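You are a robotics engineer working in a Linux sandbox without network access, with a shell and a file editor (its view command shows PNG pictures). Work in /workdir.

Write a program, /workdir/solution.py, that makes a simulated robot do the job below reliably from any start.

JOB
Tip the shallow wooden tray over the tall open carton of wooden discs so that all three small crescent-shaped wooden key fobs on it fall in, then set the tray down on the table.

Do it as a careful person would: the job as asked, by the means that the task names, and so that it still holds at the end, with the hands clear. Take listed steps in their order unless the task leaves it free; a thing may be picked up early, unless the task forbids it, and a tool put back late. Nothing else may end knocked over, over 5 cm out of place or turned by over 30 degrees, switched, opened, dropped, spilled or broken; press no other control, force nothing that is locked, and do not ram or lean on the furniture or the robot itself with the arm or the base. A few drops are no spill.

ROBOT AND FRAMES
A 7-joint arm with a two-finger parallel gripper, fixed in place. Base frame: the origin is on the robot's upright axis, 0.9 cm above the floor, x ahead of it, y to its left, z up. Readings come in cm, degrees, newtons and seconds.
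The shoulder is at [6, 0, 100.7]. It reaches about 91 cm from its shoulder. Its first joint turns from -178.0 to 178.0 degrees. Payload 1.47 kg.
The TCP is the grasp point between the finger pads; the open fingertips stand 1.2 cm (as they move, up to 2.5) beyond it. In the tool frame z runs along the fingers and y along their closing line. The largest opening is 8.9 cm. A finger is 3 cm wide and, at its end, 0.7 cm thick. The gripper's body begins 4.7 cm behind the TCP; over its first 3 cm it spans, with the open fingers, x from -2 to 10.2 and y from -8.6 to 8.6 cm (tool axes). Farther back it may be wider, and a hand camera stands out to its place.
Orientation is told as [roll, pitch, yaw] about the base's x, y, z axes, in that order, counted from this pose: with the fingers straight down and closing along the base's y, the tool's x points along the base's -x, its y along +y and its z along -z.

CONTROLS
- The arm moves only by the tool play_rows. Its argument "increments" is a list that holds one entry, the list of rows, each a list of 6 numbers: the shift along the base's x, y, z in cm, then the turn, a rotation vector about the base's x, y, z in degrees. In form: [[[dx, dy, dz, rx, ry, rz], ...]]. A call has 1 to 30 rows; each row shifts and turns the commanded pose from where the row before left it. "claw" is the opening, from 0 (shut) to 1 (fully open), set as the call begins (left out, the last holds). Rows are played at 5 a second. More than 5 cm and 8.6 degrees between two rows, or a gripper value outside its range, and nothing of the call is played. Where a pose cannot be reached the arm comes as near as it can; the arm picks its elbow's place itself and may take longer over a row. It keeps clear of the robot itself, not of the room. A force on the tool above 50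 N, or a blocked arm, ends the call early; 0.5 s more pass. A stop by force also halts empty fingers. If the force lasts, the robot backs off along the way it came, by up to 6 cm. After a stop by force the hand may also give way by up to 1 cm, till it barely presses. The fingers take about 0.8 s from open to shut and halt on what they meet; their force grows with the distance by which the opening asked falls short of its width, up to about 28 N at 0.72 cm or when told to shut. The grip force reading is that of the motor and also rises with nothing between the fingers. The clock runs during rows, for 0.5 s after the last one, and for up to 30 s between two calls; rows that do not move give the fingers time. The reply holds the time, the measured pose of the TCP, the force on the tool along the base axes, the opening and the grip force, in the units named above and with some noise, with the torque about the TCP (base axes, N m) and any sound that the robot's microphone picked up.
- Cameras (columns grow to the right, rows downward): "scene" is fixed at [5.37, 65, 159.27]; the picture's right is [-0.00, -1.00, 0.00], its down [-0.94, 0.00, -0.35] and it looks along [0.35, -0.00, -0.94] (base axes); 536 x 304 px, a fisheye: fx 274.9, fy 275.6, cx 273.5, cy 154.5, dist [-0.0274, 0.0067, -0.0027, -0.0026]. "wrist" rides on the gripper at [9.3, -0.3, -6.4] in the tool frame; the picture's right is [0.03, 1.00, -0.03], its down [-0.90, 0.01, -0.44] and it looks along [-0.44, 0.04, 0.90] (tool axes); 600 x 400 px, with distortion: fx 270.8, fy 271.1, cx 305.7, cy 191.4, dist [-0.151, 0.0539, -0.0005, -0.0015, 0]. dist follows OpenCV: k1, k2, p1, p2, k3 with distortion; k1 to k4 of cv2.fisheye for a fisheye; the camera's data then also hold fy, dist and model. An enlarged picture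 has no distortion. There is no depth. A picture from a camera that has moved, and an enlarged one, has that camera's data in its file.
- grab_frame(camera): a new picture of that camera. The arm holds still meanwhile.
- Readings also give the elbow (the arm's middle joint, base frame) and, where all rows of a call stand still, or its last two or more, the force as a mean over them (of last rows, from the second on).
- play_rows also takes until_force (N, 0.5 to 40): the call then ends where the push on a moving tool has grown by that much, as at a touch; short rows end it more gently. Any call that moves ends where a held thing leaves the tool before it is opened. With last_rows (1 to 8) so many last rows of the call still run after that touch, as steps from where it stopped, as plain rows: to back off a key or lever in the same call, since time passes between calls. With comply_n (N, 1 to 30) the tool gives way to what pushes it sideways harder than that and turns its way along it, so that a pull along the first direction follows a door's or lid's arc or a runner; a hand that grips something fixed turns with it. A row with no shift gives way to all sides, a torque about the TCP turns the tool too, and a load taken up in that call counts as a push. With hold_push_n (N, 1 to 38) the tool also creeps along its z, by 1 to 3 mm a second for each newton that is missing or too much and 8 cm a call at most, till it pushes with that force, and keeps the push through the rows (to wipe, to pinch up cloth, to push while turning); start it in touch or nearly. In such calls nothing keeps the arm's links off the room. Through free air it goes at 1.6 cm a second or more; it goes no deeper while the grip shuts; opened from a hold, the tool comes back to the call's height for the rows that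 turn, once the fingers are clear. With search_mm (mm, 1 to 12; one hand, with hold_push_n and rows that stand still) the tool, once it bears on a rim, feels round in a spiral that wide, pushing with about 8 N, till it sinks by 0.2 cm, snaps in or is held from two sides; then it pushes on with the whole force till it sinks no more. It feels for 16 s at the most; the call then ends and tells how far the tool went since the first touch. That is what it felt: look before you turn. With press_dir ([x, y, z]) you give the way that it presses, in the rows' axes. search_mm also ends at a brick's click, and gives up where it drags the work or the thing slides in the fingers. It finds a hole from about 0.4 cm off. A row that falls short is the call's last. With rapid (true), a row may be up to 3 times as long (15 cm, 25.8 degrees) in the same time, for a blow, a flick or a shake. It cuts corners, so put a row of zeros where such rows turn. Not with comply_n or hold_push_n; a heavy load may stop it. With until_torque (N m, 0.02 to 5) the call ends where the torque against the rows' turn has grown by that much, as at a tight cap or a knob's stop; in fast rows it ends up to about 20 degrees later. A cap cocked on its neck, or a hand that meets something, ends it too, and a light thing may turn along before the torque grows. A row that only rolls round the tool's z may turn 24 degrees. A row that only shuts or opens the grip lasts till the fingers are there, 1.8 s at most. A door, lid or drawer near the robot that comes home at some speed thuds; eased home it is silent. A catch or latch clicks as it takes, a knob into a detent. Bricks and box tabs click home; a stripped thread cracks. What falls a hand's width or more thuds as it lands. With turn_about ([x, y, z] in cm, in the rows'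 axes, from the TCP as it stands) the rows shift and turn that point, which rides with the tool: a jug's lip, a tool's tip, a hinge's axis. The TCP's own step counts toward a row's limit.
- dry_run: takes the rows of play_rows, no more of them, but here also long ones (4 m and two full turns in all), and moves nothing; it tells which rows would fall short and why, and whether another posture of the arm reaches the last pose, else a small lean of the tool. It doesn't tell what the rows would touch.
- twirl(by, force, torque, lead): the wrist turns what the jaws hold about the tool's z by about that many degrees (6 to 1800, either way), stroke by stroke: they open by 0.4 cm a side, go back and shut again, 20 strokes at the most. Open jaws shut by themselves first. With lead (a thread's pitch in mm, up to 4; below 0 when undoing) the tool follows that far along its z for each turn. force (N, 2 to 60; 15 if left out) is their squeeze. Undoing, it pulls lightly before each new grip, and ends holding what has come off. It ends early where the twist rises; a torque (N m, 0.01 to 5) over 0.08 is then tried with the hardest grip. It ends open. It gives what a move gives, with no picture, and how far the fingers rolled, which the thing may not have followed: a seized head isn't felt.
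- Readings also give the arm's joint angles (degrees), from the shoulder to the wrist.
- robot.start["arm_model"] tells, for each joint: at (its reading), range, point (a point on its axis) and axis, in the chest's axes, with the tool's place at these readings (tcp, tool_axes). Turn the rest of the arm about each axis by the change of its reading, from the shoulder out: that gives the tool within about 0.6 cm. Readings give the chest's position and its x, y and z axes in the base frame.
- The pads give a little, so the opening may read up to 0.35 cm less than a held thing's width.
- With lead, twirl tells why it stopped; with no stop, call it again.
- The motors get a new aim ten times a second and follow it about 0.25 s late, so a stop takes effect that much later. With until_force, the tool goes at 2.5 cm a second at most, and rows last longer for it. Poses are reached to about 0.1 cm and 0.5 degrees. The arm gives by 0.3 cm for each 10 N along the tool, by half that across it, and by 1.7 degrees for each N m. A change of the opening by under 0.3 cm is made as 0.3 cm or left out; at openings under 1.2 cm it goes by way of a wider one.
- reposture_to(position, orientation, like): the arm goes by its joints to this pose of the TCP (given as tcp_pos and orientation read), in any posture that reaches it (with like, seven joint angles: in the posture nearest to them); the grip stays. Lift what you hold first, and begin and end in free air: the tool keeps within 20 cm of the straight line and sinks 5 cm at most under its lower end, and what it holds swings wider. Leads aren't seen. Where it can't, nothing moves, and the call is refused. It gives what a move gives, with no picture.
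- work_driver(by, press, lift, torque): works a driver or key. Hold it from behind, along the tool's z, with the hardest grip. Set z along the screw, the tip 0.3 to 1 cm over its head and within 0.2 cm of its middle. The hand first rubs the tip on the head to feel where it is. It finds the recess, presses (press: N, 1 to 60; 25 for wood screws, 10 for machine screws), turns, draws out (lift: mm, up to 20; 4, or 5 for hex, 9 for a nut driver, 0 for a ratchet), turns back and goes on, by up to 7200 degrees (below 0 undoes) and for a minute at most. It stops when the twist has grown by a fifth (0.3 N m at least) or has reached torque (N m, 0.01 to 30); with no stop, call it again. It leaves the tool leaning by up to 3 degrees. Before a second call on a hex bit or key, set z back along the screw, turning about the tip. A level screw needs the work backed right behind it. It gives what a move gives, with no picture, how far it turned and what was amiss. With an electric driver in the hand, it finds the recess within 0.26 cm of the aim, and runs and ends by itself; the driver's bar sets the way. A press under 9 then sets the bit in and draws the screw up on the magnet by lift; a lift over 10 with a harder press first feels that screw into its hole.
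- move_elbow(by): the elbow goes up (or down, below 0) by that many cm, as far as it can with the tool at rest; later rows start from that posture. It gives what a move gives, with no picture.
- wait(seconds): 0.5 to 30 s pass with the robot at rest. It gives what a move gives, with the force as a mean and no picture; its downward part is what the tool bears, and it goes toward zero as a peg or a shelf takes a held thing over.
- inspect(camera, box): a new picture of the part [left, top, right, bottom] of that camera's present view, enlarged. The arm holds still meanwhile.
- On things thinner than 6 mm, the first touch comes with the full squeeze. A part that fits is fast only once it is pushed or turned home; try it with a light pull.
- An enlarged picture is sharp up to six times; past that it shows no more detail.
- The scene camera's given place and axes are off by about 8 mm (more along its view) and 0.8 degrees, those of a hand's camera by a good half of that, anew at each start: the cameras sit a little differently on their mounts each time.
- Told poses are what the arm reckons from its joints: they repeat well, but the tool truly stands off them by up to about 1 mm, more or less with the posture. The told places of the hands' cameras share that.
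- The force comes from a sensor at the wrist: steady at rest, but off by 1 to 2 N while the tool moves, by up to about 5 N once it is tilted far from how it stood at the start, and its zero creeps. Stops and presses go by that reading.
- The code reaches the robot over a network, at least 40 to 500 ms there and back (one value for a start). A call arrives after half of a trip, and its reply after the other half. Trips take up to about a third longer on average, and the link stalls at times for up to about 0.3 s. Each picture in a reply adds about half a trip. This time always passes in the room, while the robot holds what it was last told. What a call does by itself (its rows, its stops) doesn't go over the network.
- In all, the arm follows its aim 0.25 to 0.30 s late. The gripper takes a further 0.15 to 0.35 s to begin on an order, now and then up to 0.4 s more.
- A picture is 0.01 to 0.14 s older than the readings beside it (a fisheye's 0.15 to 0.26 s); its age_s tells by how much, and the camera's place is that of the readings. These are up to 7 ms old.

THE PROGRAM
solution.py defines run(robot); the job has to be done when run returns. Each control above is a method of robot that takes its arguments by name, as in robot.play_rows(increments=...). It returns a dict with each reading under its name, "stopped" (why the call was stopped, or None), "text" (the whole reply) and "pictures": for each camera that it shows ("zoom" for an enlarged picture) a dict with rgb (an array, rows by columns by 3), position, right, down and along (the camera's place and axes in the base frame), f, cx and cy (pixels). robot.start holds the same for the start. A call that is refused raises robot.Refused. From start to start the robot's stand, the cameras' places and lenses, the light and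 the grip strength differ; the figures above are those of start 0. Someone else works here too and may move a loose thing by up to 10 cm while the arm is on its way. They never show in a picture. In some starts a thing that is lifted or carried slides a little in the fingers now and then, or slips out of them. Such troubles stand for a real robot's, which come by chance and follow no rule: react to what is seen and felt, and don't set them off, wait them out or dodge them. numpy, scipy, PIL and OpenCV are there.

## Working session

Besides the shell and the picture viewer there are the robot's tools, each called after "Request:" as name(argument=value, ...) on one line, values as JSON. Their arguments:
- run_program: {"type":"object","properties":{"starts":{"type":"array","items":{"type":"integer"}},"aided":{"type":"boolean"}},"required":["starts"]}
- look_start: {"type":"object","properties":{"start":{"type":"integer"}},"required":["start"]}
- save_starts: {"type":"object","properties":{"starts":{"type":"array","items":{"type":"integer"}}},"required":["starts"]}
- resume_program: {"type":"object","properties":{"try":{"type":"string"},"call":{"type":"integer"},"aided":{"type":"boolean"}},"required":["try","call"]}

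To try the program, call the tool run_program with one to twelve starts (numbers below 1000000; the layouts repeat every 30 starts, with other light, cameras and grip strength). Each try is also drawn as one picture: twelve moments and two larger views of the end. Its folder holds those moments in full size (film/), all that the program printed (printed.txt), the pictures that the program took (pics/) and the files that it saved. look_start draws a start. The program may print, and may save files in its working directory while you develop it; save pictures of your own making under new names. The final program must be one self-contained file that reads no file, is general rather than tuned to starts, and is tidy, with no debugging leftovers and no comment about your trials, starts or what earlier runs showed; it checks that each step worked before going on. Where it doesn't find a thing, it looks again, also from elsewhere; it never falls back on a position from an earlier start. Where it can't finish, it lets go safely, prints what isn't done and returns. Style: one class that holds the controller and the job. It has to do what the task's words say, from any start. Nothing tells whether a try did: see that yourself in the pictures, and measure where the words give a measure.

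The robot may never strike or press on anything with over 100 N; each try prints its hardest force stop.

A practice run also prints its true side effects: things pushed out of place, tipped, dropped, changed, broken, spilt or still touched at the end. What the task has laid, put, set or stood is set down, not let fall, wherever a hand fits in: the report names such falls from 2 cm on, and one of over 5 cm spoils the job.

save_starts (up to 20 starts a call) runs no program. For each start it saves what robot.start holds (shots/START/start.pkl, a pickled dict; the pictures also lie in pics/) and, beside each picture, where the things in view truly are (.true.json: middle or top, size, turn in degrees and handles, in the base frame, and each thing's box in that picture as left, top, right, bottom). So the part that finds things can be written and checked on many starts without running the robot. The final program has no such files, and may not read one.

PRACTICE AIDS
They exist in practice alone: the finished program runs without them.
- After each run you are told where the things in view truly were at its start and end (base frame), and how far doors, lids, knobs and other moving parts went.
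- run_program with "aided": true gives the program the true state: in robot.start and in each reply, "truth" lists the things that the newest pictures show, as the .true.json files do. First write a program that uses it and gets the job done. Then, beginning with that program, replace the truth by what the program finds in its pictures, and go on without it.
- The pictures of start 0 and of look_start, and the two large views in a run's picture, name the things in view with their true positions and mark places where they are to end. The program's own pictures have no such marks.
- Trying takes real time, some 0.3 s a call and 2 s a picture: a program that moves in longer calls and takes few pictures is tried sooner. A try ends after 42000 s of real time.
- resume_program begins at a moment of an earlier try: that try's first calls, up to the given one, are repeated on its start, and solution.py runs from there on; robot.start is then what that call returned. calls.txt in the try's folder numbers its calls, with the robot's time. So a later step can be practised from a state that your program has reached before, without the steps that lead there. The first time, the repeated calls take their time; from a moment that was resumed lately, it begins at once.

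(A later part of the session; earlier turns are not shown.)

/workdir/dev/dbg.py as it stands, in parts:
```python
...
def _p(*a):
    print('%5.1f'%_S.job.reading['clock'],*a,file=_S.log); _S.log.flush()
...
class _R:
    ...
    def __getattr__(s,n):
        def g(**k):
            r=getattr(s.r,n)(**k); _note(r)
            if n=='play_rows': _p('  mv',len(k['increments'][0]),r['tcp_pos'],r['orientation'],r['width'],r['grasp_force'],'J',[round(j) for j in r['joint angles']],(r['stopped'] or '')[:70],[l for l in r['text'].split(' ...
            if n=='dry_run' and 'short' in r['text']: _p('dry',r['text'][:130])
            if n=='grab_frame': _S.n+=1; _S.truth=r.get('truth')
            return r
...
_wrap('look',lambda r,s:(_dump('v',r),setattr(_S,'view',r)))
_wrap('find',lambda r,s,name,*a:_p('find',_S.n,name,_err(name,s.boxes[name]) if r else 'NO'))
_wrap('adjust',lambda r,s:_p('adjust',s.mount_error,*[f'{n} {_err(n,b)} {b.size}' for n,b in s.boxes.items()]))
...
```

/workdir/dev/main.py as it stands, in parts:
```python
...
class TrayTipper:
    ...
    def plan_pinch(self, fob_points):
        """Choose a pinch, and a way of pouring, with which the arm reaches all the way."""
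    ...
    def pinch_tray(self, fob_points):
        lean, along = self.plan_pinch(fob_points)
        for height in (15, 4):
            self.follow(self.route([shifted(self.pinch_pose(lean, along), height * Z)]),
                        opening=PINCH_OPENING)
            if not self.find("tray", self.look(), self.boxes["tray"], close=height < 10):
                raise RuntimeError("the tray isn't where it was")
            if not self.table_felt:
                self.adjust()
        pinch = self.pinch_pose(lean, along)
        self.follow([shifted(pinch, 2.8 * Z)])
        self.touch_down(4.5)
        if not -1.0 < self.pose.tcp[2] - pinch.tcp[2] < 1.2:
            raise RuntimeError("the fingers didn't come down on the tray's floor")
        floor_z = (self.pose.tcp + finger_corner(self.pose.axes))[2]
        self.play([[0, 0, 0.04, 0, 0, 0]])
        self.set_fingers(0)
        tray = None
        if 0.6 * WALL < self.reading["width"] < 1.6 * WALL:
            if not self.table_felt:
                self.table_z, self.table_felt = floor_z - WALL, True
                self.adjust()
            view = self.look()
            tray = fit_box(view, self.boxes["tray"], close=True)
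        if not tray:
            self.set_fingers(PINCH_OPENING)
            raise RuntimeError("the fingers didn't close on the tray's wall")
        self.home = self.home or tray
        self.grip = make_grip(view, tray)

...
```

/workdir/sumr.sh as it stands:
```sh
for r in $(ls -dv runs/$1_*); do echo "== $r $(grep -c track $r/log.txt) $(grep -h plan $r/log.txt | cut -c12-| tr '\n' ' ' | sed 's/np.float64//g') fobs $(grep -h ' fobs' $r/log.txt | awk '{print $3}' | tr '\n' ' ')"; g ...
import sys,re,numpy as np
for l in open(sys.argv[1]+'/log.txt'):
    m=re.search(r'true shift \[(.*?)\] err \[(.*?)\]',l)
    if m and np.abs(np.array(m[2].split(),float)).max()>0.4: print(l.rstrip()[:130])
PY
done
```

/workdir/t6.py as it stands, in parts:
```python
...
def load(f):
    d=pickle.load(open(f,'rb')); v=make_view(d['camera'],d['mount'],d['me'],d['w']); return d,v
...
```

Request:
run_program(starts=[0,2,6,9,10,11,13,14,15,16], aided=true)

```text
start 0: the program crashed; ended at 19 s after 16 calls; force stops 0; side effects: none; picture: runs/010_start0/film.png
truly, at the start (base frame, cm): wooden drying tray middle [24.0, 50.3, 77.7], turned -43.0 degrees; open carton middle [56.0, 42.8, 83.3], turned -43.0 degrees; wooden key fob middle [24.0, 50.3, 77.5], turned 47.0 degrees; wooden key fob middle [21.1, 53.0, 77.5], turned 47.0 degrees; wooden key fob middle [26.9, 47.5, 77.5], turned 47.0 degrees
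truly, at the end (base frame, cm): wooden drying tray middle [24.0, 50.3, 77.7], turned -43.0 degrees; open carton middle [56.0, 42.8, 83.3], turned -43.0 degrees; wooden key fob middle [24.0, 50.3, 77.5], turned 47.0 degrees; wooden key fob middle [21.1, 53.0, 77.5], turned 47.0 degrees; wooden key fob middle [26.9, 47.5, 77.5], turned 47.0 degrees; wooden blank middle [41.4, 58.8, 76.8], turned -25.0 degrees; sanded wooden disc middle [25.8, 72.4, 77.1], turned -42.0 degrees; sanded wooden disc middle [24.1, 73.1, 76.8], turned -42.0 degrees; sanded wooden disc middle [31.8, 70.9, 76.8], turned -45.0 degrees; folded sandpaper middle [46.1, 56.7, 77.6], its own corners [[42.2, 55.5, 76.6], [42.9, 55.0, 79.8], [46.4, 60.4, 79.8], [45.7, 60.8, 76.6]], 53% lying open; sanded wooden disc middle [17.6, 75.4, 77.1], turned -36.0 degrees; sanded wooden disc middle [38.0, 69.0, 76.8], turned -94.0 degrees; sanded wooden disc middle [19.1, 76.3, 77.4], turned -35.0 degrees; sanded wooden disc middle [36.9, 71.5, 77.1], turned -94.0 degrees; narrow-taped wooden blank middle [54.5, 39.4, 84.4], turned -43.0 degrees; shrink-wrapped fob pack middle [52.7, 35.4, 79.9], turned -43.0 degrees
Traceback (most recent call last):
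  File "solution.py", line 788, in run
    _S.job.work()
    ~~~~~~~~~~~^^
  File "solution.py", line 717, in work
    if self.do_round():
       ~~~~~~~~~~~~~^^
  File "solution.py", line 750, in g
    try: r=f(*a,**k)
           ~^^^^^^^^
  File "solution.py", line 708, in do_round
    self.pinch_tray(fob_points)
    ~~~~~~~~~~~~~~~^^^^^^^^^^^^
  File "solution.py", line 620, in pinch_tray
    if not self.find("tray", self.look(), self.boxes["tray"], close=height < 10):
           ~~~~~~~~~^^^^^^^^^^^^^^^^^^^^^^^^^^^^^^^^^^^^^^^^^^^^^^^^^^^^^^^^^^^^
  File "solution.py", line 754, in g
    after(r,*a,**k); return r
    ~~~~~^^^^^^^^^^
TypeError: <lambda>() got an unexpected keyword argument 'close'

start 2: the program crashed; ended at 20 s after 17 calls; force stops 0; side effects: none; picture: runs/010_start2/film.png
truly, at the start (base frame, cm): wooden drying tray middle [35.3, 46.3, 78.5], turned -43.0 degrees; open carton middle [62.5, 37.5, 84.1], turned -49.0 degrees; wooden key fob middle [35.3, 46.2, 78.3], turned 47.0 degrees; wooden key fob middle [32.4, 49.0, 78.3], turned 47.0 degrees; wooden key fob middle [38.2, 43.5, 78.3], turned 47.0 degrees
truly, at the end (base frame, cm): wooden drying tray middle [35.3, 46.3, 78.5], turned -43.0 degrees; open carton middle [62.5, 37.5, 84.1], turned -49.0 degrees; wooden key fob middle [35.3, 46.2, 78.3], turned 47.0 degrees; wooden key fob middle [32.4, 49.0, 78.3], turned 47.0 degrees; wooden key fob middle [38.2, 43.5, 78.3], turned 47.0 degrees; wooden blank middle [49.7, 55.0, 77.6], turned -32.0 degrees; sanded wooden disc middle [35.2, 66.7, 77.9], turned -84.0 degrees; folded sandpaper middle [54.2, 52.4, 78.4], its own corners [[50.2, 51.6, 77.4], [50.8, 51.1, 80.5], [54.9, 56.0, 80.5], [54.2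, 56.5, 77.4]], 53% lying open; sanded wooden disc middle [34.5, 68.3, 77.6], turned -84.0 degrees; sanded wooden disc middle [30.8, 69.4, 77.9], turned -48.0 degrees; narrow-taped wooden blank middle [60.6, 34.3, 85.1], turned -49.0 degrees; sanded wooden disc middle [32.5, 69.9, 78.2], turned -47.0 degrees; sanded wooden disc middle [41.6, 68.0, 77.6], turned -52.0 degrees; wooden blank middle [61.8, 33.8, 84.5], turned -11.0 degrees; wooden blank middle [62.1, 34.8, 84.6], turned 21.0 degrees; sanded wooden disc middle [45.0, 68.3, 77.9], turned -29.0 degrees
Traceback (most recent call last):
  File "solution.py", line 788, in run
    _S.job.work()
    ~~~~~~~~~~~^^
  File "solution.py", line 717, in work
    if self.do_round():
       ~~~~~~~~~~~~~^^
  File "solution.py", line 750, in g
    try: r=f(*a,**k)
           ~^^^^^^^^
  File "solution.py", line 708, in do_round
    self.pinch_tray(fob_points)
    ~~~~~~~~~~~~~~~^^^^^^^^^^^^
  File "solution.py", line 620, in pinch_tray
    if not self.find("tray", self.look(), self.boxes["tray"], close=height < 10):
           ~~~~~~~~~^^^^^^^^^^^^^^^^^^^^^^^^^^^^^^^^^^^^^^^^^^^^^^^^^^^^^^^^^^^^
  File "solution.py", line 754, in g
    after(r,*a,**k); return r
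    ~~~~~^^^^^^^^^^
TypeError: <lambda>() got an unexpected keyword argument 'close'

start 6: the program crashed; ended at 29 s after 28 calls; force stops 0; side effects: none; picture: runs/010_start6/film.png
truly, at the start (base frame, cm): wooden drying tray middle [27.8, 48.2, 78.3], turned -38.0 degrees; open carton middle [56.2, 40.3, 84.0], turned -48.0 degrees; wooden key fob middle [27.9, 48.2, 78.1], turned 52.0 degrees; wooden key fob middle [24.7, 50.7, 78.1], turned 52.0 degrees; wooden key fob middle [31.0, 45.7, 78.1], turned 52.0 degrees
truly, at the end (base frame, cm): wooden drying tray middle [27.8, 48.2, 78.3], turned -38.0 degrees; open carton middle [56.2, 40.3, 84.0], turned -48.0 degrees; wooden key fob middle [27.9, 48.2, 78.1], turned 52.0 degrees; wooden key fob middle [24.7, 50.7, 78.1], turned 52.0 degrees; wooden key fob middle [31.0, 45.7, 78.1], turned 52.0 degrees; wooden blank middle [43.0, 57.5, 77.4], turned -30.0 degrees; sanded wooden disc middle [28.0, 69.0, 77.4], turned -19.0 degrees; sanded wooden disc middle [29.8, 68.9, 77.7], turned -19.0 degrees; folded sandpaper middle [47.6, 55.0, 78.3], its own corners [[43.5, 54.1, 77.3], [44.2, 53.6, 80.4], [48.1, 58.6, 80.4], [47.5, 59.1, 77.3]], 53% lying open; sanded wooden disc middle [23.5, 70.9, 77.6], turned 8.0 degrees; narrow-taped wooden blank middle [54.4, 37.0, 85.0], turned -48.0 degrees; sanded wooden disc middle [24.1, 72.6, 77.8], turned 9.0 degrees; shrink-wrapped fob pack middle [52.3, 33.1, 80.5], turned -48.0 degrees; sanded wooden disc middle [34.5, 70.3, 77.4], turned -50.0 degrees; wooden blank middle [57.2, 39.7, 84.5], turned 27.0 degrees; sanded wooden disc middle [23.2, 76.4, 77.4], turned -23.0 degrees
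Traceback (most recent call last):
  File "solution.py", line 788, in run
    _S.job.work()
    ~~~~~~~~~~~^^
  File "solution.py", line 717, in work
    if self.do_round():
       ~~~~~~~~~~~~~^^
  File "solution.py", line 750, in g
    try: r=f(*a,**k)
           ~^^^^^^^^
  File "solution.py", line 708, in do_round
    self.pinch_tray(fob_points)
    ~~~~~~~~~~~~~~~^^^^^^^^^^^^
  File "solution.py", line 620, in pinch_tray
    if not self.find("tray", self.look(), self.boxes["tray"], close=height < 10):
           ~~~~~~~~~^^^^^^^^^^^^^^^^^^^^^^^^^^^^^^^^^^^^^^^^^^^^^^^^^^^^^^^^^^^^
  File "solution.py", line 754, in g
    after(r,*a,**k); return r
    ~~~~~^^^^^^^^^^
TypeError: <lambda>() got an unexpected keyword argument 'close'

start 9: the program crashed; ended at 66 s after 116 calls; force stops 0; side effects: none; picture: runs/010_start9/film.png
truly, at the start (base frame, cm): wooden drying tray middle [21.2, 54.4, 78.4], turned -47.0 degrees; open carton middle [50.8, 49.9, 84.0], turned -36.0 degrees; wooden key fob middle [21.2, 54.3, 78.2], turned 43.0 degrees; wooden key fob middle [18.5, 57.2, 78.2], turned 43.0 degrees; wooden key fob middle [24.0, 51.4, 78.2], turned 43.0 degrees
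truly, at the end (base frame, cm): wooden drying tray middle [21.2, 54.4, 78.4], turned -47.0 degrees; open carton middle [50.8, 49.9, 84.0], turned -36.0 degrees; wooden key fob middle [21.2, 54.3, 78.2], turned 43.0 degrees; wooden key fob middle [18.5, 57.2, 78.2], turned 43.0 degrees; wooden key fob middle [24.0, 51.4, 78.2], turned 43.0 degrees; sanded wooden disc middle [12.7, 68.1, 77.4], turned -30.0 degrees; sanded wooden disc middle [14.2, 69.2, 77.7], turned -30.0 degrees; sanded wooden disc middle [18.9, 72.7, 77.7], turned -16.0 degrees; sanded wooden disc middle [17.1, 72.6, 77.4], turned -16.0 degrees; wooden blank middle [34.4, 64.0, 77.4], turned -18.0 degrees; sanded wooden disc middle [12.6, 74.7, 77.4], turned -53.0 degrees; sanded wooden disc middle [23.4, 74.8, 77.4], turned -38.0 degrees; folded sandpaper middle [39.3, 62.5, 78.3], its own corners [[35.6, 60.8, 77.3], [36.3, 60.4, 80.4], [39.1, 66.1, 80.4], [38.4, 66.5, 77.3]], 53% lying open; wooden blank middle [45.8, 47.4, 81.8], turned 148.0 degrees; wooden blank middle [46.5, 48.4, 82.7], turned 61.0 degrees; wooden blank middle [44.7, 45.3, 79.3], turned 135.0 degrees
Trying again: the tray can't be tipped over the carton within the arm's reach.
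Trying again: the tray can't be tipped over the carton within the arm's reach.
Traceback (most recent call last):
  File "solution.py", line 788, in run
    _S.job.work()
    ~~~~~~~~~~~^^
  File "solution.py", line 717, in work
    if self.do_round():
       ~~~~~~~~~~~~~^^
  File "solution.py", line 750, in g
    try: r=f(*a,**k)
           ~^^^^^^^^
  File "solution.py", line 708, in do_round
    self.pinch_tray(fob_points)
    ~~~~~~~~~~~~~~~^^^^^^^^^^^^
  File "solution.py", line 620, in pinch_tray
    if not self.find("tray", self.look(), self.boxes["tray"], close=height < 10):
           ~~~~~~~~~^^^^^^^^^^^^^^^^^^^^^^^^^^^^^^^^^^^^^^^^^^^^^^^^^^^^^^^^^^^^
  File "solution.py", line 754, in g
    after(r,*a,**k); return r
    ~~~~~^^^^^^^^^^
TypeError: <lambda>() got an unexpected keyword argument 'close'

start 10: the program crashed; ended at 17 s after 16 calls; force stops 0; side effects: none; picture: runs/010_start10/film.png
truly, at the start (base frame, cm): wooden drying tray middle [22.1, 54.2, 78.2], turned -35.0 degrees; open carton middle [51.2, 50.7, 83.8], turned -40.0 degrees; wooden key fob middle [22.2, 54.1, 78.0], turned 55.0 degrees; wooden key fob middle [18.9, 56.4, 78.0], turned 55.0 degrees; wooden key fob middle [25.5, 51.9, 78.0], turned 55.0 degrees; white tape strip middle [49.0, 47.4, 85.2], turned 25.0 degrees; narrow-taped wooden blank middle [49.8, 47.2, 84.8], turned -40.0 degrees; wooden blank middle [51.1, 46.9, 84.2], turned -2.0 degrees; wooden blank middle [51.2, 48.0, 84.3], turned 30.0 degrees; wooden blank middle [46.8, 49.5, 82.5], turned 57.0 degrees; wooden blank middle [46.0, 48.6, 81.6], turned 144.0 degrees
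truly, at the end (base frame, cm): wooden drying tray middle [22.1, 54.2, 78.2], turned -35.0 degrees; open carton middle [51.2, 50.7, 83.8], turned -40.0 degrees; wooden key fob middle [22.2, 54.1, 78.0], turned 55.0 degrees; wooden key fob middle [18.9, 56.4, 78.0], turned 55.0 degrees; wooden key fob middle [25.5, 51.9, 78.0], turned 55.0 degrees; sanded wooden disc middle [19.2, 72.5, 77.5], turned -80.0 degrees; wooden blank middle [35.8, 66.0, 77.2], turned -23.0 degrees; sanded wooden disc middle [18.4, 74.1, 77.2], turned -80.0 degrees; wooden blank middle [46.0, 48.6, 81.6], turned 144.0 degrees; wooden blank middle [44.7, 46.6, 79.1], turned 130.0 degrees; wooden blank middle [46.8, 49.5, 82.5], turned 57.0 degrees; folded sandpaper middle [40.6, 64.1, 78.1], its own corners [[36.8, 62.6, 77.1], [37.5, 62.2, 80.2], [40.7, 67.7, 80.2], [40.0, 68.2, 77.1]], 53% lying open; white tape strip middle [49.0, 47.4, 85.2], turned 25.0 degrees; narrow-taped wooden blank middle [49.8, 47.2, 84.8], turned -40.0 degrees; shrink-wrapped fob pack middle [48.2, 43.0, 80.3], turned -40.0 degrees; sanded wooden disc middle [25.7, 77.5, 77.2], turned -43.0 degrees
Traceback (most recent call last):
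  File "solution.py", line 788, in run
    _S.job.work()
    ~~~~~~~~~~~^^
  File "solution.py", line 717, in work
    if self.do_round():
       ~~~~~~~~~~~~~^^
  File "solution.py", line 750, in g
    try: r=f(*a,**k)
           ~^^^^^^^^
  File "solution.py", line 708, in do_round
    self.pinch_tray(fob_points)
    ~~~~~~~~~~~~~~~^^^^^^^^^^^^
  File "solution.py", line 620, in pinch_tray
    if not self.find("tray", self.look(), self.boxes["tray"], close=height < 10):
           ~~~~~~~~~^^^^^^^^^^^^^^^^^^^^^^^^^^^^^^^^^^^^^^^^^^^^^^^^^^^^^^^^^^^^
  File "solution.py", line 754, in g
    after(r,*a,**k); return r
    ~~~~~^^^^^^^^^^
TypeError: <lambda>() got an unexpected keyword argument 'close'

start 11: the program crashed; ended at 49 s after 38 calls; force stops 0; side effects: none; picture: runs/010_start11/film.png
truly, at the start (base frame, cm): wooden drying tray middle [20.1, 51.4, 77.7], turned -64.0 degrees; open carton middle [50.6, 42.9, 83.3], turned -44.0 degrees; wooden key fob middle [20.2, 51.3, 77.5], turned 26.0 degrees; wooden key fob middle [18.4, 54.9, 77.5], turned 26.0 degrees; wooden key fob middle [21.9, 47.7, 77.5], turned 26.0 degrees
truly, at the end (base frame, cm): wooden drying tray middle [20.1, 51.4, 77.7], turned -64.0 degrees; open carton middle [50.6, 42.9, 83.3], turned -44.0 degrees; wooden key fob middle [20.2, 51.3, 77.5], turned 26.0 degrees; wooden key fob middle [21.9, 47.7, 77.5], turned 26.0 degrees; sanded wooden disc middle [22.0, 68.8, 77.0], turned -56.0 degrees; sanded wooden disc middle [20.6, 69.8, 76.7], turned -56.0 degrees; wooden blank middle [36.3, 59.1, 76.7], turned -26.0 degrees; sanded wooden disc middle [27.0, 71.4, 76.7], turned -46.0 degrees; sanded wooden disc middle [29.8, 71.7, 77.0], turned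 -27.0 degrees; folded sandpaper middle [41.0, 57.0, 77.6], its own corners [[37.0, 55.8, 76.6], [37.7, 55.3, 79.7], [41.3, 60.6, 79.7], [40.6, 61.1, 76.6]], 53% lying open; sanded wooden disc middle [32.4, 71.6, 76.7], turned -27.0 degrees; white tape strip middle [48.2, 39.8, 84.7], turned 22.0 degrees; narrow-taped wooden blank middle [49.0, 39.5, 84.3], turned -44.0 degrees; wooden blank middle [50.7, 44.3, 84.1], turned 164.0 degrees; shrink-wrapped fob pack middle [47.1, 35.5, 79.8], turned -44.0 degrees; wooden blank middle [50.5, 40.2, 83.8], turned 27.0 degrees
Traceback (most recent call last):
  File "solution.py", line 788, in run
    _S.job.work()
    ~~~~~~~~~~~^^
  File "solution.py", line 717, in work
    if self.do_round():
       ~~~~~~~~~~~~~^^
  File "solution.py", line 750, in g
    try: r=f(*a,**k)
           ~^^^^^^^^
  File "solution.py", line 708, in do_round
    self.pinch_tray(fob_points)
    ~~~~~~~~~~~~~~~^^^^^^^^^^^^
  File "solution.py", line 620, in pinch_tray
    if not self.find("tray", self.look(), self.boxes["tray"], close=height < 10):
           ~~~~~~~~~^^^^^^^^^^^^^^^^^^^^^^^^^^^^^^^^^^^^^^^^^^^^^^^^^^^^^^^^^^^^
  File "solution.py", line 754, in g
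    after(r,*a,**k); return r
    ~~~~~^^^^^^^^^^
TypeError: <lambda>() got an unexpected keyword argument 'close'

start 13: the program crashed; ended at 36 s after 34 calls; force stops 0; side effects: none; picture: runs/010_start13/film.png
truly, at the start (base frame, cm): wooden drying tray middle [18.3, 49.6, 77.8], turned -33.0 degrees; open carton middle [48.1, 42.3, 83.4], turned -41.0 degrees; wooden key fob middle [18.4, 49.6, 77.6], turned 57.0 degrees; wooden key fob middle [15.1, 51.7, 77.6], turned 57.0 degrees; wooden key fob middle [21.8, 47.4, 77.6], turned 57.0 degrees; white tape strip middle [45.8, 39.2, 84.8], turned 24.0 degrees; narrow-taped wooden blank middle [46.6, 38.9, 84.4], turned -41.0 degrees; wooden blank middle [47.9, 38.6, 83.8], turned -3.0 degrees; wooden blank middle [48.0, 39.6, 83.9], turned 29.0 degrees; wooden blank middle [49.0, 40.4, 83.7], turned 94.0 degrees; wooden blank middle [49.1, 41.8, 83.9], turned 33.0 degrees; shrink-wrapped fob pack middle [44.9, 34.8, 79.9], turned -41.0 degrees; white tape strip middle [51.3, 43.3, 84.8], turned -40.0 degrees; wooden blank middle [48.1, 43.8, 84.2], turned 166.0 degrees; wooden blank middle [47.9, 41.5, 82.7], turned 15.0 degrees; wooden blank middle [43.7, 41.3, 82.1], turned 55.0 degrees
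truly, at the end (base frame, cm): wooden drying tray middle [18.3, 49.6, 77.8], turned -33.0 degrees; open carton middle [48.1, 42.3, 83.4], turned -41.0 degrees; wooden key fob middle [18.4, 49.6, 77.6], turned 57.0 degrees; wooden key fob middle [15.1, 51.7, 77.6], turned 57.0 degrees; wooden key fob middle [21.8, 47.4, 77.6], turned 57.0 degrees; sanded wooden disc middle [16.5, 67.3, 77.1], turned -55.0 degrees; wooden blank middle [33.0, 58.0, 76.8], turned -24.0 degrees; sanded wooden disc middle [15.1, 68.4, 76.8], turned -55.0 degrees; sanded wooden disc middle [13.1, 69.5, 77.6], turned -62.0 degrees; sanded wooden disc middle [11.4, 69.5, 77.1], turned -63.0 degrees; folded sandpaper middle [37.8, 56.0, 77.7], its own corners [[33.9, 54.7, 76.7], [34.6, 54.2, 79.8], [38.0, 59.6, 79.8], [37.3, 60.1, 76.7]], 53% lying open; sanded wooden disc middle [23.2, 69.8, 76.8], turned -44.0 degrees; sanded wooden disc middle [14.4, 73.2, 77.0], turned -52.0 degrees; white tape strip middle [45.8, 39.2, 84.8], turned 24.0 degrees; narrow-taped wooden blank middle [46.6, 38.9, 84.4], turned -41.0 degrees; shrink-wrapped fob pack middle [44.9, 34.8, 79.9], turned -41.0 degrees
Traceback (most recent call last):
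  File "solution.py", line 788, in run
    _S.job.work()
    ~~~~~~~~~~~^^
  File "solution.py", line 717, in work
    if self.do_round():
       ~~~~~~~~~~~~~^^
  File "solution.py", line 750, in g
    try: r=f(*a,**k)
           ~^^^^^^^^
  File "solution.py", line 708, in do_round
    self.pinch_tray(fob_points)
    ~~~~~~~~~~~~~~~^^^^^^^^^^^^
  File "solution.py", line 620, in pinch_tray
    if not self.find("tray", self.look(), self.boxes["tray"], close=height < 10):
           ~~~~~~~~~^^^^^^^^^^^^^^^^^^^^^^^^^^^^^^^^^^^^^^^^^^^^^^^^^^^^^^^^^^^^
  File "solution.py", line 754, in g
    after(r,*a,**k); return r
    ~~~~~^^^^^^^^^^
TypeError: <lambda>() got an unexpected keyword argument 'close'

start 14: the program crashed; ended at 27 s after 28 calls; force stops 0; side effects: none; picture: runs/010_start14/film.png
truly, at the start (base frame, cm): wooden drying tray middle [29.0, 49.9, 78.6], turned -65.0 degrees; open carton middle [57.0, 41.4, 84.3], turned -46.0 degrees; wooden key fob middle [29.1, 49.8, 78.4], turned 25.0 degrees; wooden key fob middle [27.4, 53.4, 78.4], turned 25.0 degrees; wooden key fob middle [30.8, 46.2, 78.4], turned 25.0 degrees
truly, at the end (base frame, cm): wooden drying tray middle [29.0, 49.9, 78.6], turned -65.0 degrees; open carton middle [57.0, 41.4, 84.3], turned -46.0 degrees; wooden key fob middle [29.1, 49.8, 78.4], turned 25.0 degrees; wooden key fob middle [27.4, 53.4, 78.4], turned 25.0 degrees; wooden key fob middle [30.8, 46.2, 78.4], turned 25.0 degrees; sanded wooden disc middle [24.6, 65.9, 78.0], turned -82.0 degrees; wooden blank middle [43.2, 58.2, 77.7], turned -29.0 degrees; sanded wooden disc middle [23.3, 72.6, 78.0], turned -94.0 degrees; sanded wooden disc middle [34.4, 70.8, 77.7], turned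 -48.0 degrees; folded sandpaper middle [47.8, 55.9, 78.6], its own corners [[43.8, 54.8, 77.6], [44.5, 54.3, 80.7], [48.3, 59.5, 80.7], [47.6, 60.0, 77.6]], 53% lying open; sanded wooden disc middle [37.2, 72.0, 78.0], turned -41.0 degrees; sanded wooden disc middle [39.8, 71.3, 77.7], turned -41.0 degrees; narrow-taped wooden blank middle [55.2, 38.1, 85.3], turned -46.0 degrees; wooden blank middle [57.1, 42.8, 85.1], turned 162.0 degrees; wooden blank middle [56.4, 37.7, 84.7], turned -8.0 degrees; wooden blank middle [57.7, 39.5, 84.6], turned 89.0 degrees
Traceback (most recent call last):
  File "solution.py", line 788, in run
    _S.job.work()
    ~~~~~~~~~~~^^
  File "solution.py", line 717, in work
    if self.do_round():
       ~~~~~~~~~~~~~^^
  File "solution.py", line 750, in g
    try: r=f(*a,**k)
           ~^^^^^^^^
  File "solution.py", line 708, in do_round
    self.pinch_tray(fob_points)
    ~~~~~~~~~~~~~~~^^^^^^^^^^^^
  File "solution.py", line 620, in pinch_tray
    if not self.find("tray", self.look(), self.boxes["tray"], close=height < 10):
           ~~~~~~~~~^^^^^^^^^^^^^^^^^^^^^^^^^^^^^^^^^^^^^^^^^^^^^^^^^^^^^^^^^^^^
  File "solution.py", line 754, in g
    after(r,*a,**k); return r
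    ~~~~~^^^^^^^^^^
TypeError: <lambda>() got an unexpected keyword argument 'close'

start 15: the program crashed; ended at 20 s after 16 calls; force stops 0; side effects: none; picture: runs/010_start15/film.png
truly, at the start (base frame, cm): wooden drying tray middle [19.7, 53.0, 79.5], turned -24.0 degrees; open carton middle [47.9, 50.6, 85.1], turned -39.0 degrees; wooden key fob middle [19.8, 53.0, 79.3], turned 66.0 degrees; wooden key fob middle [16.1, 54.6, 79.3], turned 66.0 degrees; wooden key fob middle [23.4, 51.4, 79.3], turned 66.0 degrees
truly, at the end (base frame, cm): wooden drying tray middle [19.7, 53.0, 79.5], turned -24.0 degrees; open carton middle [47.9, 50.6, 85.1], turned -39.0 degrees; wooden key fob middle [19.8, 53.0, 79.3], turned 66.0 degrees; wooden key fob middle [16.1, 54.6, 79.3], turned 66.0 degrees; wooden key fob middle [23.4, 51.4, 79.3], turned 66.0 degrees; wooden blank middle [32.1, 65.5, 78.5], turned -21.0 degrees; white tape strip middle [45.7, 47.3, 86.5], turned 27.0 degrees; folded sandpaper middle [37.0, 63.8, 79.4], its own corners [[33.1, 62.2, 78.4], [33.9, 61.8, 81.5], [37.0, 67.4, 81.5], [36.2, 67.8, 78.4]], 53% lying open; narrow-taped wooden blank middle [46.5, 47.1, 86.1], turned -39.0 degrees; sanded wooden disc middle [13.2, 74.8, 78.8], turned -68.0 degrees; shrink-wrapped fob pack middle [45.0, 42.9, 81.6], turned -39.0 degrees; wooden blank middle [47.8, 46.8, 85.5], turned -1.0 degrees; wooden blank middle [47.9, 47.9, 85.6], turned 32.0 degrees; wooden blank middle [48.9, 48.7, 85.5], turned 97.0 degrees; wooden blank middle [48.9, 50.1, 85.7], turned 36.0 degrees; sanded wooden disc middle [21.7, 76.9, 78.5], turned -41.0 degrees
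Traceback (most recent call last):
  File "solution.py", line 788, in run
    _S.job.work()
    ~~~~~~~~~~~^^
  File "solution.py", line 717, in work
    if self.do_round():
       ~~~~~~~~~~~~~^^
  File "solution.py", line 750, in g
    try: r=f(*a,**k)
           ~^^^^^^^^
  File "solution.py", line 708, in do_round
    self.pinch_tray(fob_points)
    ~~~~~~~~~~~~~~~^^^^^^^^^^^^
  File "solution.py", line 620, in pinch_tray
    if not self.find("tray", self.look(), self.boxes["tray"], close=height < 10):
           ~~~~~~~~~^^^^^^^^^^^^^^^^^^^^^^^^^^^^^^^^^^^^^^^^^^^^^^^^^^^^^^^^^^^^
  File "solution.py", line 754, in g
    after(r,*a,**k); return r
    ~~~~~^^^^^^^^^^
TypeError: <lambda>() got an unexpected keyword argument 'close'

start 16: the program crashed; ended at 31 s after 22 calls; force stops 0; side effects: none; picture: runs/010_start16/film.png
truly, at the start (base frame, cm): wooden drying tray middle [24.0, 49.4, 78.5], turned -47.0 degrees; open carton middle [52.3, 44.9, 84.1], turned -41.0 degrees; wooden key fob middle [24.1, 49.3, 78.3], turned 43.0 degrees; wooden key fob middle [21.4, 52.3, 78.3], turned 43.0 degrees; wooden key fob middle [26.8, 46.4, 78.3], turned 43.0 degrees
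truly, at the end (base frame, cm): wooden drying tray middle [24.0, 49.4, 78.5], turned -47.0 degrees; open carton middle [52.3, 44.9, 84.1], turned -41.0 degrees; wooden key fob middle [24.1, 49.3, 78.3], turned 43.0 degrees; wooden key fob middle [21.4, 52.3, 78.3], turned 43.0 degrees; wooden key fob middle [26.8, 46.4, 78.3], turned 43.0 degrees; sanded wooden disc middle [23.9, 68.8, 77.8], turned -34.0 degrees; wooden blank middle [37.0, 60.4, 77.5], turned -23.0 degrees; sanded wooden disc middle [20.1, 71.4, 78.1], turned -32.0 degrees; folded sandpaper middle [41.9, 58.5, 78.4], its own corners [[38.0, 57.1, 77.4], [38.7, 56.6, 80.5], [42.0, 62.1, 80.5], [41.3, 62.5, 77.4]], 53% lying open; sanded wooden disc middle [27.4, 77.0, 77.8], turned -43.0 degrees; sanded wooden disc middle [33.1, 75.4, 77.8], turned -95.0 degrees; sanded wooden disc middle [21.2, 80.9, 77.8], turned -28.0 degrees
Traceback (most recent call last):
  File "solution.py", line 788, in run
    _S.job.work()
    ~~~~~~~~~~~^^
  File "solution.py", line 717, in work
    if self.do_round():
       ~~~~~~~~~~~~~^^
  File "solution.py", line 750, in g
    try: r=f(*a,**k)
           ~^^^^^^^^
  File "solution.py", line 708, in do_round
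    self.pinch_tray(fob_points)
    ~~~~~~~~~~~~~~~^^^^^^^^^^^^
  File "solution.py", line 620, in pinch_tray
    if not self.find("tray", self.look(), self.boxes["tray"], close=height < 10):
           ~~~~~~~~~^^^^^^^^^^^^^^^^^^^^^^^^^^^^^^^^^^^^^^^^^^^^^^^^^^^^^^^^^^^^
  File "solution.py", line 754, in g
    after(r,*a,**k); return r
    ~~~~~^^^^^^^^^^
TypeError: <lambda>() got an unexpected keyword argument 'close'
```

```bash
cd /workdir && sed -i 's/lambda r,s,name,\*a:/lambda r,s,name,*a,**k:/' dev/dbg.py && sh sumr.sh 010 | grep == ; grep -E "dry|mv" runs/010_start9/log.txt | cut -c1-150 | sed -n '8,24p;36,40p'; python3 -c "
import pickle
d=pickle.load(open('shots/0/start.pkl','rb')); print(d['arm_model'])"
```

```text
== runs/010_start0 0 (45, (0.0)) 0  fobs 3 
== runs/010_start2 0 (45, (0.0)) -8  fobs 3 
== runs/010_start6 0 (45, (0.0)) 0  fobs 3 
== runs/010_start9 0 (45, (0.0)) 0  fobs 3 3 3 
== runs/010_start10 0 (45, (0.0)) 0  fobs 3 
== runs/010_start11 0 (45, (0.0)) 0  fobs 3 
== runs/010_start13 0 (45, (0.0)) 0  fobs 3 
== runs/010_start14 0 (45, (0.0)) 0  fobs 3 
== runs/010_start15 0 (45, (0.0)) 0  fobs 3 
== runs/010_start16 0 (45, (0.0)) 0  fobs 3 
  8.2   mv 5 [-17.66, 40.64, 121.93] [-0.1, 52.5, -58.5] 8.88 0.1 J [152, -38, -24, 130, -32, 34, 21]  ["out of reach, approached as far as the arm ca
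 11.2   mv 4 [-17.62, 40.67, 121.97] [-0.2, 52.5, -58.5] 8.88 0.0 J [152, -38, -25, 130, -31, 35, 21]  ["out of reach, approached as far as the arm ca
 12.1   mv 13 [28.05, 45.59, 122.08] [-0.1, 45.2, -108.3] 8.88 0.0 J [126, -39, -45, 117, -40, 49, 20]   [21.2, 54.4, 78.4]
 16.6   mv 5 [14.52, 49.99, 122.05] [0.2, 45.8, -108.4] 8.88 0.0 J [127, -29, -33, 117, -41, 49, 36]   [21.2, 54.4, 78.4]
 18.9   mv 4 [16.81, 52.26, 112.14] [0.3, 35.6, -101.9] 8.88 0.0 J [135, -23, -49, 120, -30, 42, 22]   [21.2, 54.4, 78.4]
 21.5   mv 5 [19.99, 51.15, 98.48] [-0.2, 35.5, -105.7] 8.88 0.0 J [134, -14, -61, 136, -34, 18, 26]   [21.2, 54.4, 78.4]
 23.7 dry would fall short: row 13, 14, 15, 16 (row 13: the arm is stretched; short by 1.1 cm and 6.0 degrees; no clear posture reaches the 
 23.7 dry would fall short: row 13, 14, 15, 16 (row 13: the arm is stretched; short by 0.5 cm and 2.0 degrees; no clear posture reaches the 
 23.7 dry would fall short: row 14, 15, 16 (row 14: the arm is stretched; short by 2.0 cm and 10.0 degrees; no clear posture reaches the las
 23.7 dry would fall short: row 15, 16 (row 15: the arm is stretched; short by 2.8 cm and 14.0 degrees; no clear posture reaches the last po
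 23.7 dry would fall short: row 16 (row 16: the arm is stretched; short by 2.8 cm and 14.0 degrees; no clear posture reaches the last pose f
 23.7 dry would fall short: row 13, 14, 15, 16 (row 13: the arm is stretched; short by 2.0 cm and 11.0 degrees; no clear posture reaches the
 23.7 dry would fall short: row 13, 14, 15, 16 (row 13: the arm is stretched; short by 1.4 cm and 7.0 degrees; no clear posture reaches the 
 23.7 dry would fall short: row 14, 15, 16 (row 14: the arm is stretched; short by 2.7 cm and 14.0 degrees; no clear posture reaches the las
 23.7 dry would fall short: row 14, 15, 16 (row 14: the arm is stretched; short by 0.9 cm and 5.0 degrees; no clear posture reaches the last
 23.7 dry would fall short: row 15, 16 (row 15: the arm is stretched; short by 0.7 cm and 4.0 degrees; no clear posture reaches the last pos
 23.7 dry would fall short: row 7, 13, 14, 15, 16 (row 7: the arm would meet the robot's body; short by 1.6 cm and 8.0 degrees; no clear pos
 31.7   mv 5 [8.86, 50.7, 122.1] [0.1, 45.5, -101.5] 8.88 0.1 J [129, -28, -30, 117, -37, 47, 34]   [21.2, 54.4, 78.4]
 33.9   mv 5 [18.73, 51.76, 111.63] [0.2, 35.6, -104.2] 8.88 0.1 J [132, -23, -48, 121, -30, 41, 22]   [21.2, 54.4, 78.4]
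 36.7   mv 4 [19.98, 51.13, 98.45] [0.0, 35.7, -106.0] 8.88 0.1 J [131, -13, -58, 136, -33, 17, 25]   [21.2, 54.4, 78.4]
 38.7 dry would fall short: row 14, 15, 16, 17 (row 14: the arm is stretched; short by 1.1 cm and 6.0 degrees; no clear posture reaches the 
 38.7 dry would fall short: row 13, 14, 15, 16 (row 13: the arm is stretched; short by 0.5 cm and 3.0 degrees; no clear posture reaches the 
{'at': [50.03, -15.53, 0.46, 87.81, 0.29, 107.76, -129.42], 'range': [[-175.0, 175.0], [-116.0, 118.0], [-175.0, 175.0], [-3.0, 181.0], [-175.0, 175.0], [-95.0, 178.0], [-175.0, 175.0]], 'point': [[6.0, 0.0, 0.0], [6.0, 0.0, 0.0], [0.96, -6.01, 28.23], [4.18, -2.11, 29.64], [23.41, 21.26, 47.44], [23.41, 21.26, 47.44], [28.22, 27.14, 37.74]], 'axis': [[0.0, 0.0, 1.0], [-0.7664, 0.6424, 0.0], [-0.172, -0.2052, 0.9635], [-0.7713, 0.6365, -0.0021], [0.6058, 0.7351, 0.3044], [-0.7722, 0.6353, 0.0026], [-0.0025, 0.0011, -1.0]], 'slides': [False, False, False, False, False, False, False], 'tcp': [28.18, 27.15, 22.76], 'tool_axes': [[-1.0, 0.0004, 0.0025], [0.0004, 1.0, 0.0011], [-0.0025, 0.0011, -1.0]]}
```

```bash
cd /workdir && python3 - <<'EOF'
s=open('dev/main.py').read()
def rep(a,b):
    global s
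    assert s.count(a)==1,(a,s.count(a)); s=s.replace(a,b)
rep('''        lean, along = self.plan_pinch(fob_points)
''','''        self.reading = self.robot.move_elbow(by=20)
        lean, along = self.plan_pinch(fob_points)
''')
open('dev/main.py','w').write(s)
d=open('dev/dbg.py').read()
d=d.replace("            if n=='dry_run'","            if n=='move_elbow': _p('elbow',r['elbow'],r['joint angles'],r['stopped'],r['text'][:150].replace('\\n',' | '))\n            if n=='dry_run'")
open('dev/dbg.py','w').write(d)
EOF
cat dev/main.py dev/dbg.py > solution.py
```

```text
(no output)
```

Request:
run_program(starts=[9], aided=true)

```text
start 9: the program ran to its end; ended at 133 s after 153 calls; force stops 0; side effects: none; picture: runs/011_start9/film.png
truly, at the start (base frame, cm): wooden drying tray middle [21.2, 54.4, 78.4], turned -47.0 degrees; open carton middle [50.8, 49.9, 84.0], turned -36.0 degrees; wooden key fob middle [21.2, 54.3, 78.2], turned 43.0 degrees; wooden key fob middle [18.5, 57.2, 78.2], turned 43.0 degrees; wooden key fob middle [24.0, 51.4, 78.2], turned 43.0 degrees
truly, at the end (base frame, cm): wooden drying tray middle [21.2, 54.5, 78.4], turned -47.0 degrees; open carton middle [50.8, 49.9, 84.0], turned -36.0 degrees; wooden key fob middle [51.5, 43.4, 84.5], turned 54.0 degrees; wooden key fob middle [48.9, 42.1, 84.2], turned 54.0 degrees; wooden key fob middle [53.0, 47.0, 84.9], turned 93.0 degrees
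Trying again: the tray can't be tipped over the carton within the arm's reach.
Trying again: the tray can't be tipped over the carton within the arm's reach.
Done: the fobs are tipped into the carton and the tray is on the table.
```

```bash
cd /workdir && sh sumr.sh 011; python3 heap3.py runs/011_*; grep -B3 -A28 elbow runs/011_start9/log.txt | grep -vE "find|adjust" | cut -c1-150
```

```text
== runs/011_start9 5 (45, (0.0)) 0  fobs 3 3 3 0 
 24.8 TROUBLE the tray can't be tipped over the carton within the arm's reach
 40.6 TROUBLE the tray can't be tipped over the carton within the arm's reach
011_start9  narr 2.1/0/9 wide 0.6/8/2  other 0.2/3/2 [ 4.4 -4.8 -6.2] [ 3.  -7.4 -6.5] [ 3.5 -1.1 -5.8]
 21.2   mv 4 [19.98, 51.1, 98.46] [0.0, 35.6, -106.0] 8.88 0.0 J [136, -15, -62, 136, -37, 18, 28]   [21.2, 54.4, 78.4]
 23.2 fobs 3 3002
 23.2 elbow [10.71, 0.21, 130.11] [124.1, -11.3, -50.5, 136.9, -26.5, 16.1, 20.6] None clock: 24.8 | tcp_pos: [19.98, 51.1, 98.47] | orientation: [0.0
 24.8 dry would fall short: row 14, 15, 16, 17 (row 14: the arm is stretched; short by 1.1 cm and 6.0 degrees; no clear posture reaches the 
 24.8 dry would fall short: row 13, 14, 15, 16 (row 13: the arm is stretched; short by 0.5 cm and 3.0 degrees; no clear posture reaches the 
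 24.8 dry would fall short: row 14, 15, 16 (row 14: the arm is stretched; short by 2.1 cm and 11.0 degrees; no clear posture reaches the las
 24.8 dry would fall short: row 14, 15, 16 (row 14: the arm is stretched; short by 0.4 cm and 2.0 degrees; no clear posture reaches the last
 24.8 dry would fall short: row 15, 16 (row 15: the arm is stretched; short by 0.5 cm and 3.0 degrees; no clear posture reaches the last pos
 24.8 dry would fall short: row 14, 15, 16, 17 (row 14: the arm is stretched; short by 2.0 cm and 11.0 degrees; no clear posture reaches the
 24.8 dry would fall short: row 13, 14, 15, 16 (row 13: the arm is stretched; short by 1.4 cm and 8.0 degrees; no clear posture reaches the 
 24.8 dry would fall short: row 14, 15, 16 (row 14: the arm is stretched; short by 2.8 cm and 15.0 degrees; no clear posture reaches the las
 24.8 dry would fall short: row 14, 15, 16 (row 14: the arm is stretched; short by 1.1 cm and 6.0 degrees; no clear posture reaches the last
 24.8 dry would fall short: row 15, 16 (row 15: the arm is stretched; short by 1.1 cm and 6.0 degrees; no clear posture reaches the last pos
 24.8 dry would fall short: row 6, 12, 13, 14, 15 (row 6: the arm would meet the robot's body; short by 1.6 cm and 7.0 degrees; no clear pos
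 24.8 dry would fall short: row 7, 13, 14, 15, 16 (row 7: the arm would meet the robot's body; short by 3.1 cm and 16.0 degrees; no clear po
 24.8 dry would fall short: row 7, 14, 15, 16 (row 7: the arm would meet the robot's body; short by 4.4 cm and 25.0 degrees; no clear postur
 24.8 dry would fall short: row 7, 15, 16 (row 7: the arm would meet the robot's body; short by 4.5 cm and 27.0 degrees; no clear posture re
 24.8 dry would fall short: row 7, 15, 16 (row 7: the arm would meet the robot's body; short by 6.0 cm and 38.0 degrees; no clear posture re
 24.8 dry would fall short: row 12, 13, 14, 15 (row 12: the arm is stretched; short by 2.0 cm and 10.0 degrees; no clear posture reaches the
 24.8 dry would fall short: row 13, 14, 15, 16 (row 13: the arm is stretched; short by 1.4 cm and 7.0 degrees; no clear posture reaches the 
 24.8 dry would fall short: row 14, 15, 16 (row 14: the arm is stretched; short by 2.9 cm and 15.0 degrees; no clear posture reaches the las
 24.8 dry would fall short: row 14, 15, 16 (row 14: the arm is stretched; short by 1.0 cm and 6.0 degrees; no clear posture reaches the last
 24.8 dry would fall short: row 15, 16 (row 15: the arm is stretched; short by 1.1 cm and 6.0 degrees; no clear posture reaches the last pos
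 24.8 TROUBLE the tray can't be tipped over the carton within the arm's reach
 24.8   mv 4 [18.13, 53.19, 108.87] [-0.1, 35.5, -103.7] 8.88 0.0 J [125, -16, -44, 123, -22, 34, 16]   [21.2, 54.4, 78.4]
 30.2   mv 5 [23.56, 47.36, 122.02] [0.3, 45.7, -102.5] 8.88 0.1 J [118, -33, -38, 119, -28, 43, 12]   [21.2, 54.4, 78.4]
 32.4   mv 5 [9.72, 50.69, 122.05] [0.4, 45.7, -102.4] 8.88 0.1 J [119, -26, -24, 118, -31, 45, 30]   [21.2, 54.4, 78.4]
--
 37.4   mv 4 [19.99, 51.14, 98.46] [0.0, 35.0, -106.0] 8.88 0.1 J [120, -10, -46, 137, -22, 16, 17]   [21.2, 54.4, 78.4]
 39.3 fobs 3 3031
 39.3 elbow [10.11, 0.51, 130.18] [119.7, -10.3, -45.8, 136.6, -22.2, 16.5, 17.3] None clock: 40.6 | tcp_pos: [19.97, 51.15, 98.5] | orientation: [0.0
 40.6 dry would fall short: row 13, 14, 15, 16 (row 13: the arm is stretched; short by 1.1 cm and 6.0 degrees; no clear posture reaches the 
 40.6 dry would fall short: row 13, 14, 15, 16 (row 13: the arm is stretched; short by 0.5 cm and 3.0 degrees; no clear posture reaches the 
 40.6 dry would fall short: row 14, 15, 16 (row 14: the arm is stretched; short by 2.1 cm and 11.0 degrees; no clear posture reaches the las
 40.6 dry would fall short: row 14, 15, 16 (row 14: the arm is stretched; short by 0.4 cm and 2.0 degrees; no clear posture reaches the last
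 40.6 dry would fall short: row 15, 16 (row 15: the arm is stretched; short by 0.4 cm and 2.0 degrees; no clear posture reaches the last pos
 40.6 dry would fall short: row 13, 14, 15, 16 (row 13: the arm is stretched; short by 2.0 cm and 11.0 degrees; no clear posture reaches the
 40.6 dry would fall short: row 13, 14, 15, 16 (row 13: the arm is stretched; short by 1.4 cm and 7.0 degrees; no clear posture reaches the 
 40.6 dry would fall short: row 14, 15, 16 (row 14: the arm is stretched; short by 2.8 cm and 15.0 degrees; no clear posture reaches the las
 40.6 dry would fall short: row 14, 15, 16 (row 14: the arm is stretched; short by 1.1 cm and 6.0 degrees; no clear posture reaches the last
 40.6 dry would fall short: row 15, 16 (row 15: the arm is stretched; short by 1.0 cm and 6.0 degrees; no clear posture reaches the last pos
 40.6 dry would fall short: row 7, 13, 14, 15, 16 (row 7: the arm would meet the robot's body; short by 1.6 cm and 8.0 degrees; no clear pos
 40.6 dry would fall short: row 7, 13, 14, 15, 16 (row 7: the arm would meet the robot's body; short by 3.1 cm and 16.0 degrees; no clear po
 40.6 dry would fall short: row 7, 14, 15, 16 (row 7: the arm would meet the robot's body; short by 4.4 cm and 24.0 degrees; no clear postur
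 40.6 dry would fall short: row 7, 15, 16 (row 7: the arm would meet the robot's body; short by 5.2 cm and 31.0 degrees; no clear posture re
 40.6 dry would fall short: row 7, 16 (row 7: the arm would meet the robot's body; short by 5.2 cm and 31.0 degrees; no clear posture reache
 40.6 dry would fall short: row 13, 14, 15, 16 (row 13: the arm is stretched; short by 2.0 cm and 10.0 degrees; no clear posture reaches the
 40.6 dry would fall short: row 13, 14, 15, 16 (row 13: the arm is stretched; short by 1.3 cm and 7.0 degrees; no clear posture reaches the 
 40.6 dry would fall short: row 14, 15, 16 (row 14: the arm is stretched; short by 2.8 cm and 14.0 degrees; no clear posture reaches the las
 40.6 dry would fall short: row 14, 15, 16 (row 14: the arm is stretched; short by 1.0 cm and 6.0 degrees; no clear posture reaches the last
 40.6 dry would fall short: row 15, 16 (row 15: the arm is stretched; short by 0.7 cm and 4.0 degrees; no clear posture reaches the last pos
 40.6 TROUBLE the tray can't be tipped over the carton within the arm's reach
 40.6   mv 4 [17.85, 53.32, 109.19] [0.0, 35.7, -102.9] 8.88 0.0 J [123, -16, -42, 123, -20, 34, 15]   [21.2, 54.4, 78.4]
 46.1   mv 5 [23.27, 47.5, 122.01] [0.1, 45.6, -102.8] 8.88 0.0 J [116, -32, -36, 119, -26, 43, 11]   [21.2, 54.4, 78.4]
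 48.4   mv 5 [9.51, 50.65, 122.01] [0.0, 45.6, -102.5] 8.88 0.0 J [117, -26, -22, 118, -30, 44, 29]   [21.2, 54.4, 78.4]
--
 59.2   mv 8 [19.93, 51.07, 98.4] [-0.1, 35.6, -106.2] 8.88 0.1 J [118, -10, -44, 137, -22, 15, 18]   [21.2, 54.4, 78.4]
 62.0 fobs 3 3034
 62.0 elbow [9.9, 0.41, 130.19] [118.0, -10.2, -44.3, 137.3, -22.5, 15.4, 17.8] None clock: 63.4 | tcp_pos: [19.95, 51.08, 98.44] | orientation: [-0.1
 63.4 plan (45, np.float64(0.0)) 0
 63.4   mv 16 [16.05, 50.26, 95.44] [-0.3, 44.6, 133.7] 2.97 0.1 J [108, 38, -24, 74, -18, 101, 133]   [21.2, 54.4, 78.4]
 67.6   mv 4 [15.86, 50.3, 84.21] [0.1, 45.2, 133.5] 2.97 0.1 J [108, 46, -23, 80, -15, 90, 138]   [21.2, 54.4, 78.4]
 69.4   mv 2 [15.7, 50.3, 83.2] [0.1, 45.2, 133.0] 2.97 0.0 J [108, 47, -23, 80, -14, 89, 139]   [21.2, 54.4, 78.4]
 70.9   mv 18 [15.72, 50.3, 80.62] [0.1, 45.2, 132.9] 2.97 0.2 J [107, 49, -22, 80, -14, 87, 140] stopped in row 12: the force on the tool changed by 
 74.0   mv 1 [15.72, 50.3, 80.63] [0.1, 45.2, 133.0] 2.97 0.0 J [107, 49, -22, 80, -14, 86, 140]   [21.2, 54.4, 78.4]
 74.9   mv 3 [15.71, 50.3, 80.63] [0.1, 45.2, 133.1] 0.53 26.4 J [108, 49, -22, 81, -14, 86, 140]   [21.2, 54.4, 78.4]
 76.8   mv 6 [15.72, 50.26, 84.68] [0.3, 45.2, 133.1] 0.53 26.5 J [108, 46, -23, 80, -15, 91, 138]   [21.2, 54.3, 82.4]
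 79.0   mv 7 [15.75, 50.29, 99.1] [0.3, 45.2, 133.1] 0.53 26.5 J [108, 38, -24, 68, -18, 108, 131]   [21.2, 54.3, 96.8]
 81.1 track [ 0.1 -0.1 -0.1  0.1] true shift [ 0.04 -0.09 -0.08] err [ 0.05  0.09 -0.04] tilt 0
 81.1   mv 6 [36.77, 50.86, 99.1] [-0.1, 44.9, 143.9] 0.53 26.7 J [92, 37, -27, 73, -27, 86, 110]   [41.4, 55.9, 96.8]
 84.7 track [ 0.1 -0.1  0.4 -0. ] true shift [ 0.06 -0.03 -0.11] err [0.05 0.03 0.  ] tilt 0
 84.7 cartonchk [(2, 2, 0.1), (0, 0, 0), (0, 0, 0), (30, 30, 0.0)]
 84.7   mv 21 [43.02, 45.01, 103.87] [-6.2, -23.9, 146.6] 0.48 26.5 J [56, 21, -19, 82, 32, 81, 67]   [45.6, 51.6, 103.0]
 91.3 track [0.1 0.  1.2 0.1] true shift [ 0.08 -0.12 -0.03] err [-0.04  0.12  0.04] tilt 69
 91.3 cartonchk [(0, 0, 0), (11, 11, -0.2), (3, 3, -0.3), (17, 17, 0.0)]
 91.3   mv 4 [44.71, 43.96, 103.74] [-7.1, -35.2, 147.9] 0.48 26.6 J [50, 26, -21, 78, 43, 90, 60]   [47.1, 50.7, 103.2]
 93.7   mv 12 [44.7, 43.83, 99.04] [-7.5, -35.7, 148.2] 0.48 26.4 J [50, 27, -20, 84, 44, 84, 56]   [47.1, 50.6, 98.6]
 96.8   mv 21 [51.36, 39.28, 95.83] [-33.2, -79.4, 176.8] 0.48 27.1 J [20, 65, -4, 45, 70, 120, 54]   [53.4, 46.0, 97.2]
101.7   mv 8 [51.27, 39.47, 102.08] [-37.1, -79.8, -179.4] 0.53 27.0 J [19, 62, -2, 44, 72, 122, 60]   [53.3, 46.1, 103.5]
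104.0   mv 19 [36.87, 50.84, 98.01] [0.4, 46.7, 143.9] 0.53 26.3 J [93, 39, -27, 74, -28, 86, 111]   [41.5, 55.8, 95.7]
108.5 track [ 0.1 -0.1  0.4 -0. ] true shift [ 0.   -0.09 -0.12] err [0.11 0.09 0.02] tilt 2
108.5   mv 9 [15.67, 50.41, 85.17] [-0.2, 45.3, 132.8] 0.53 26.0 J [106, 45, -20, 79, -17, 92, 139]   [21.2, 54.4, 82.9]
```

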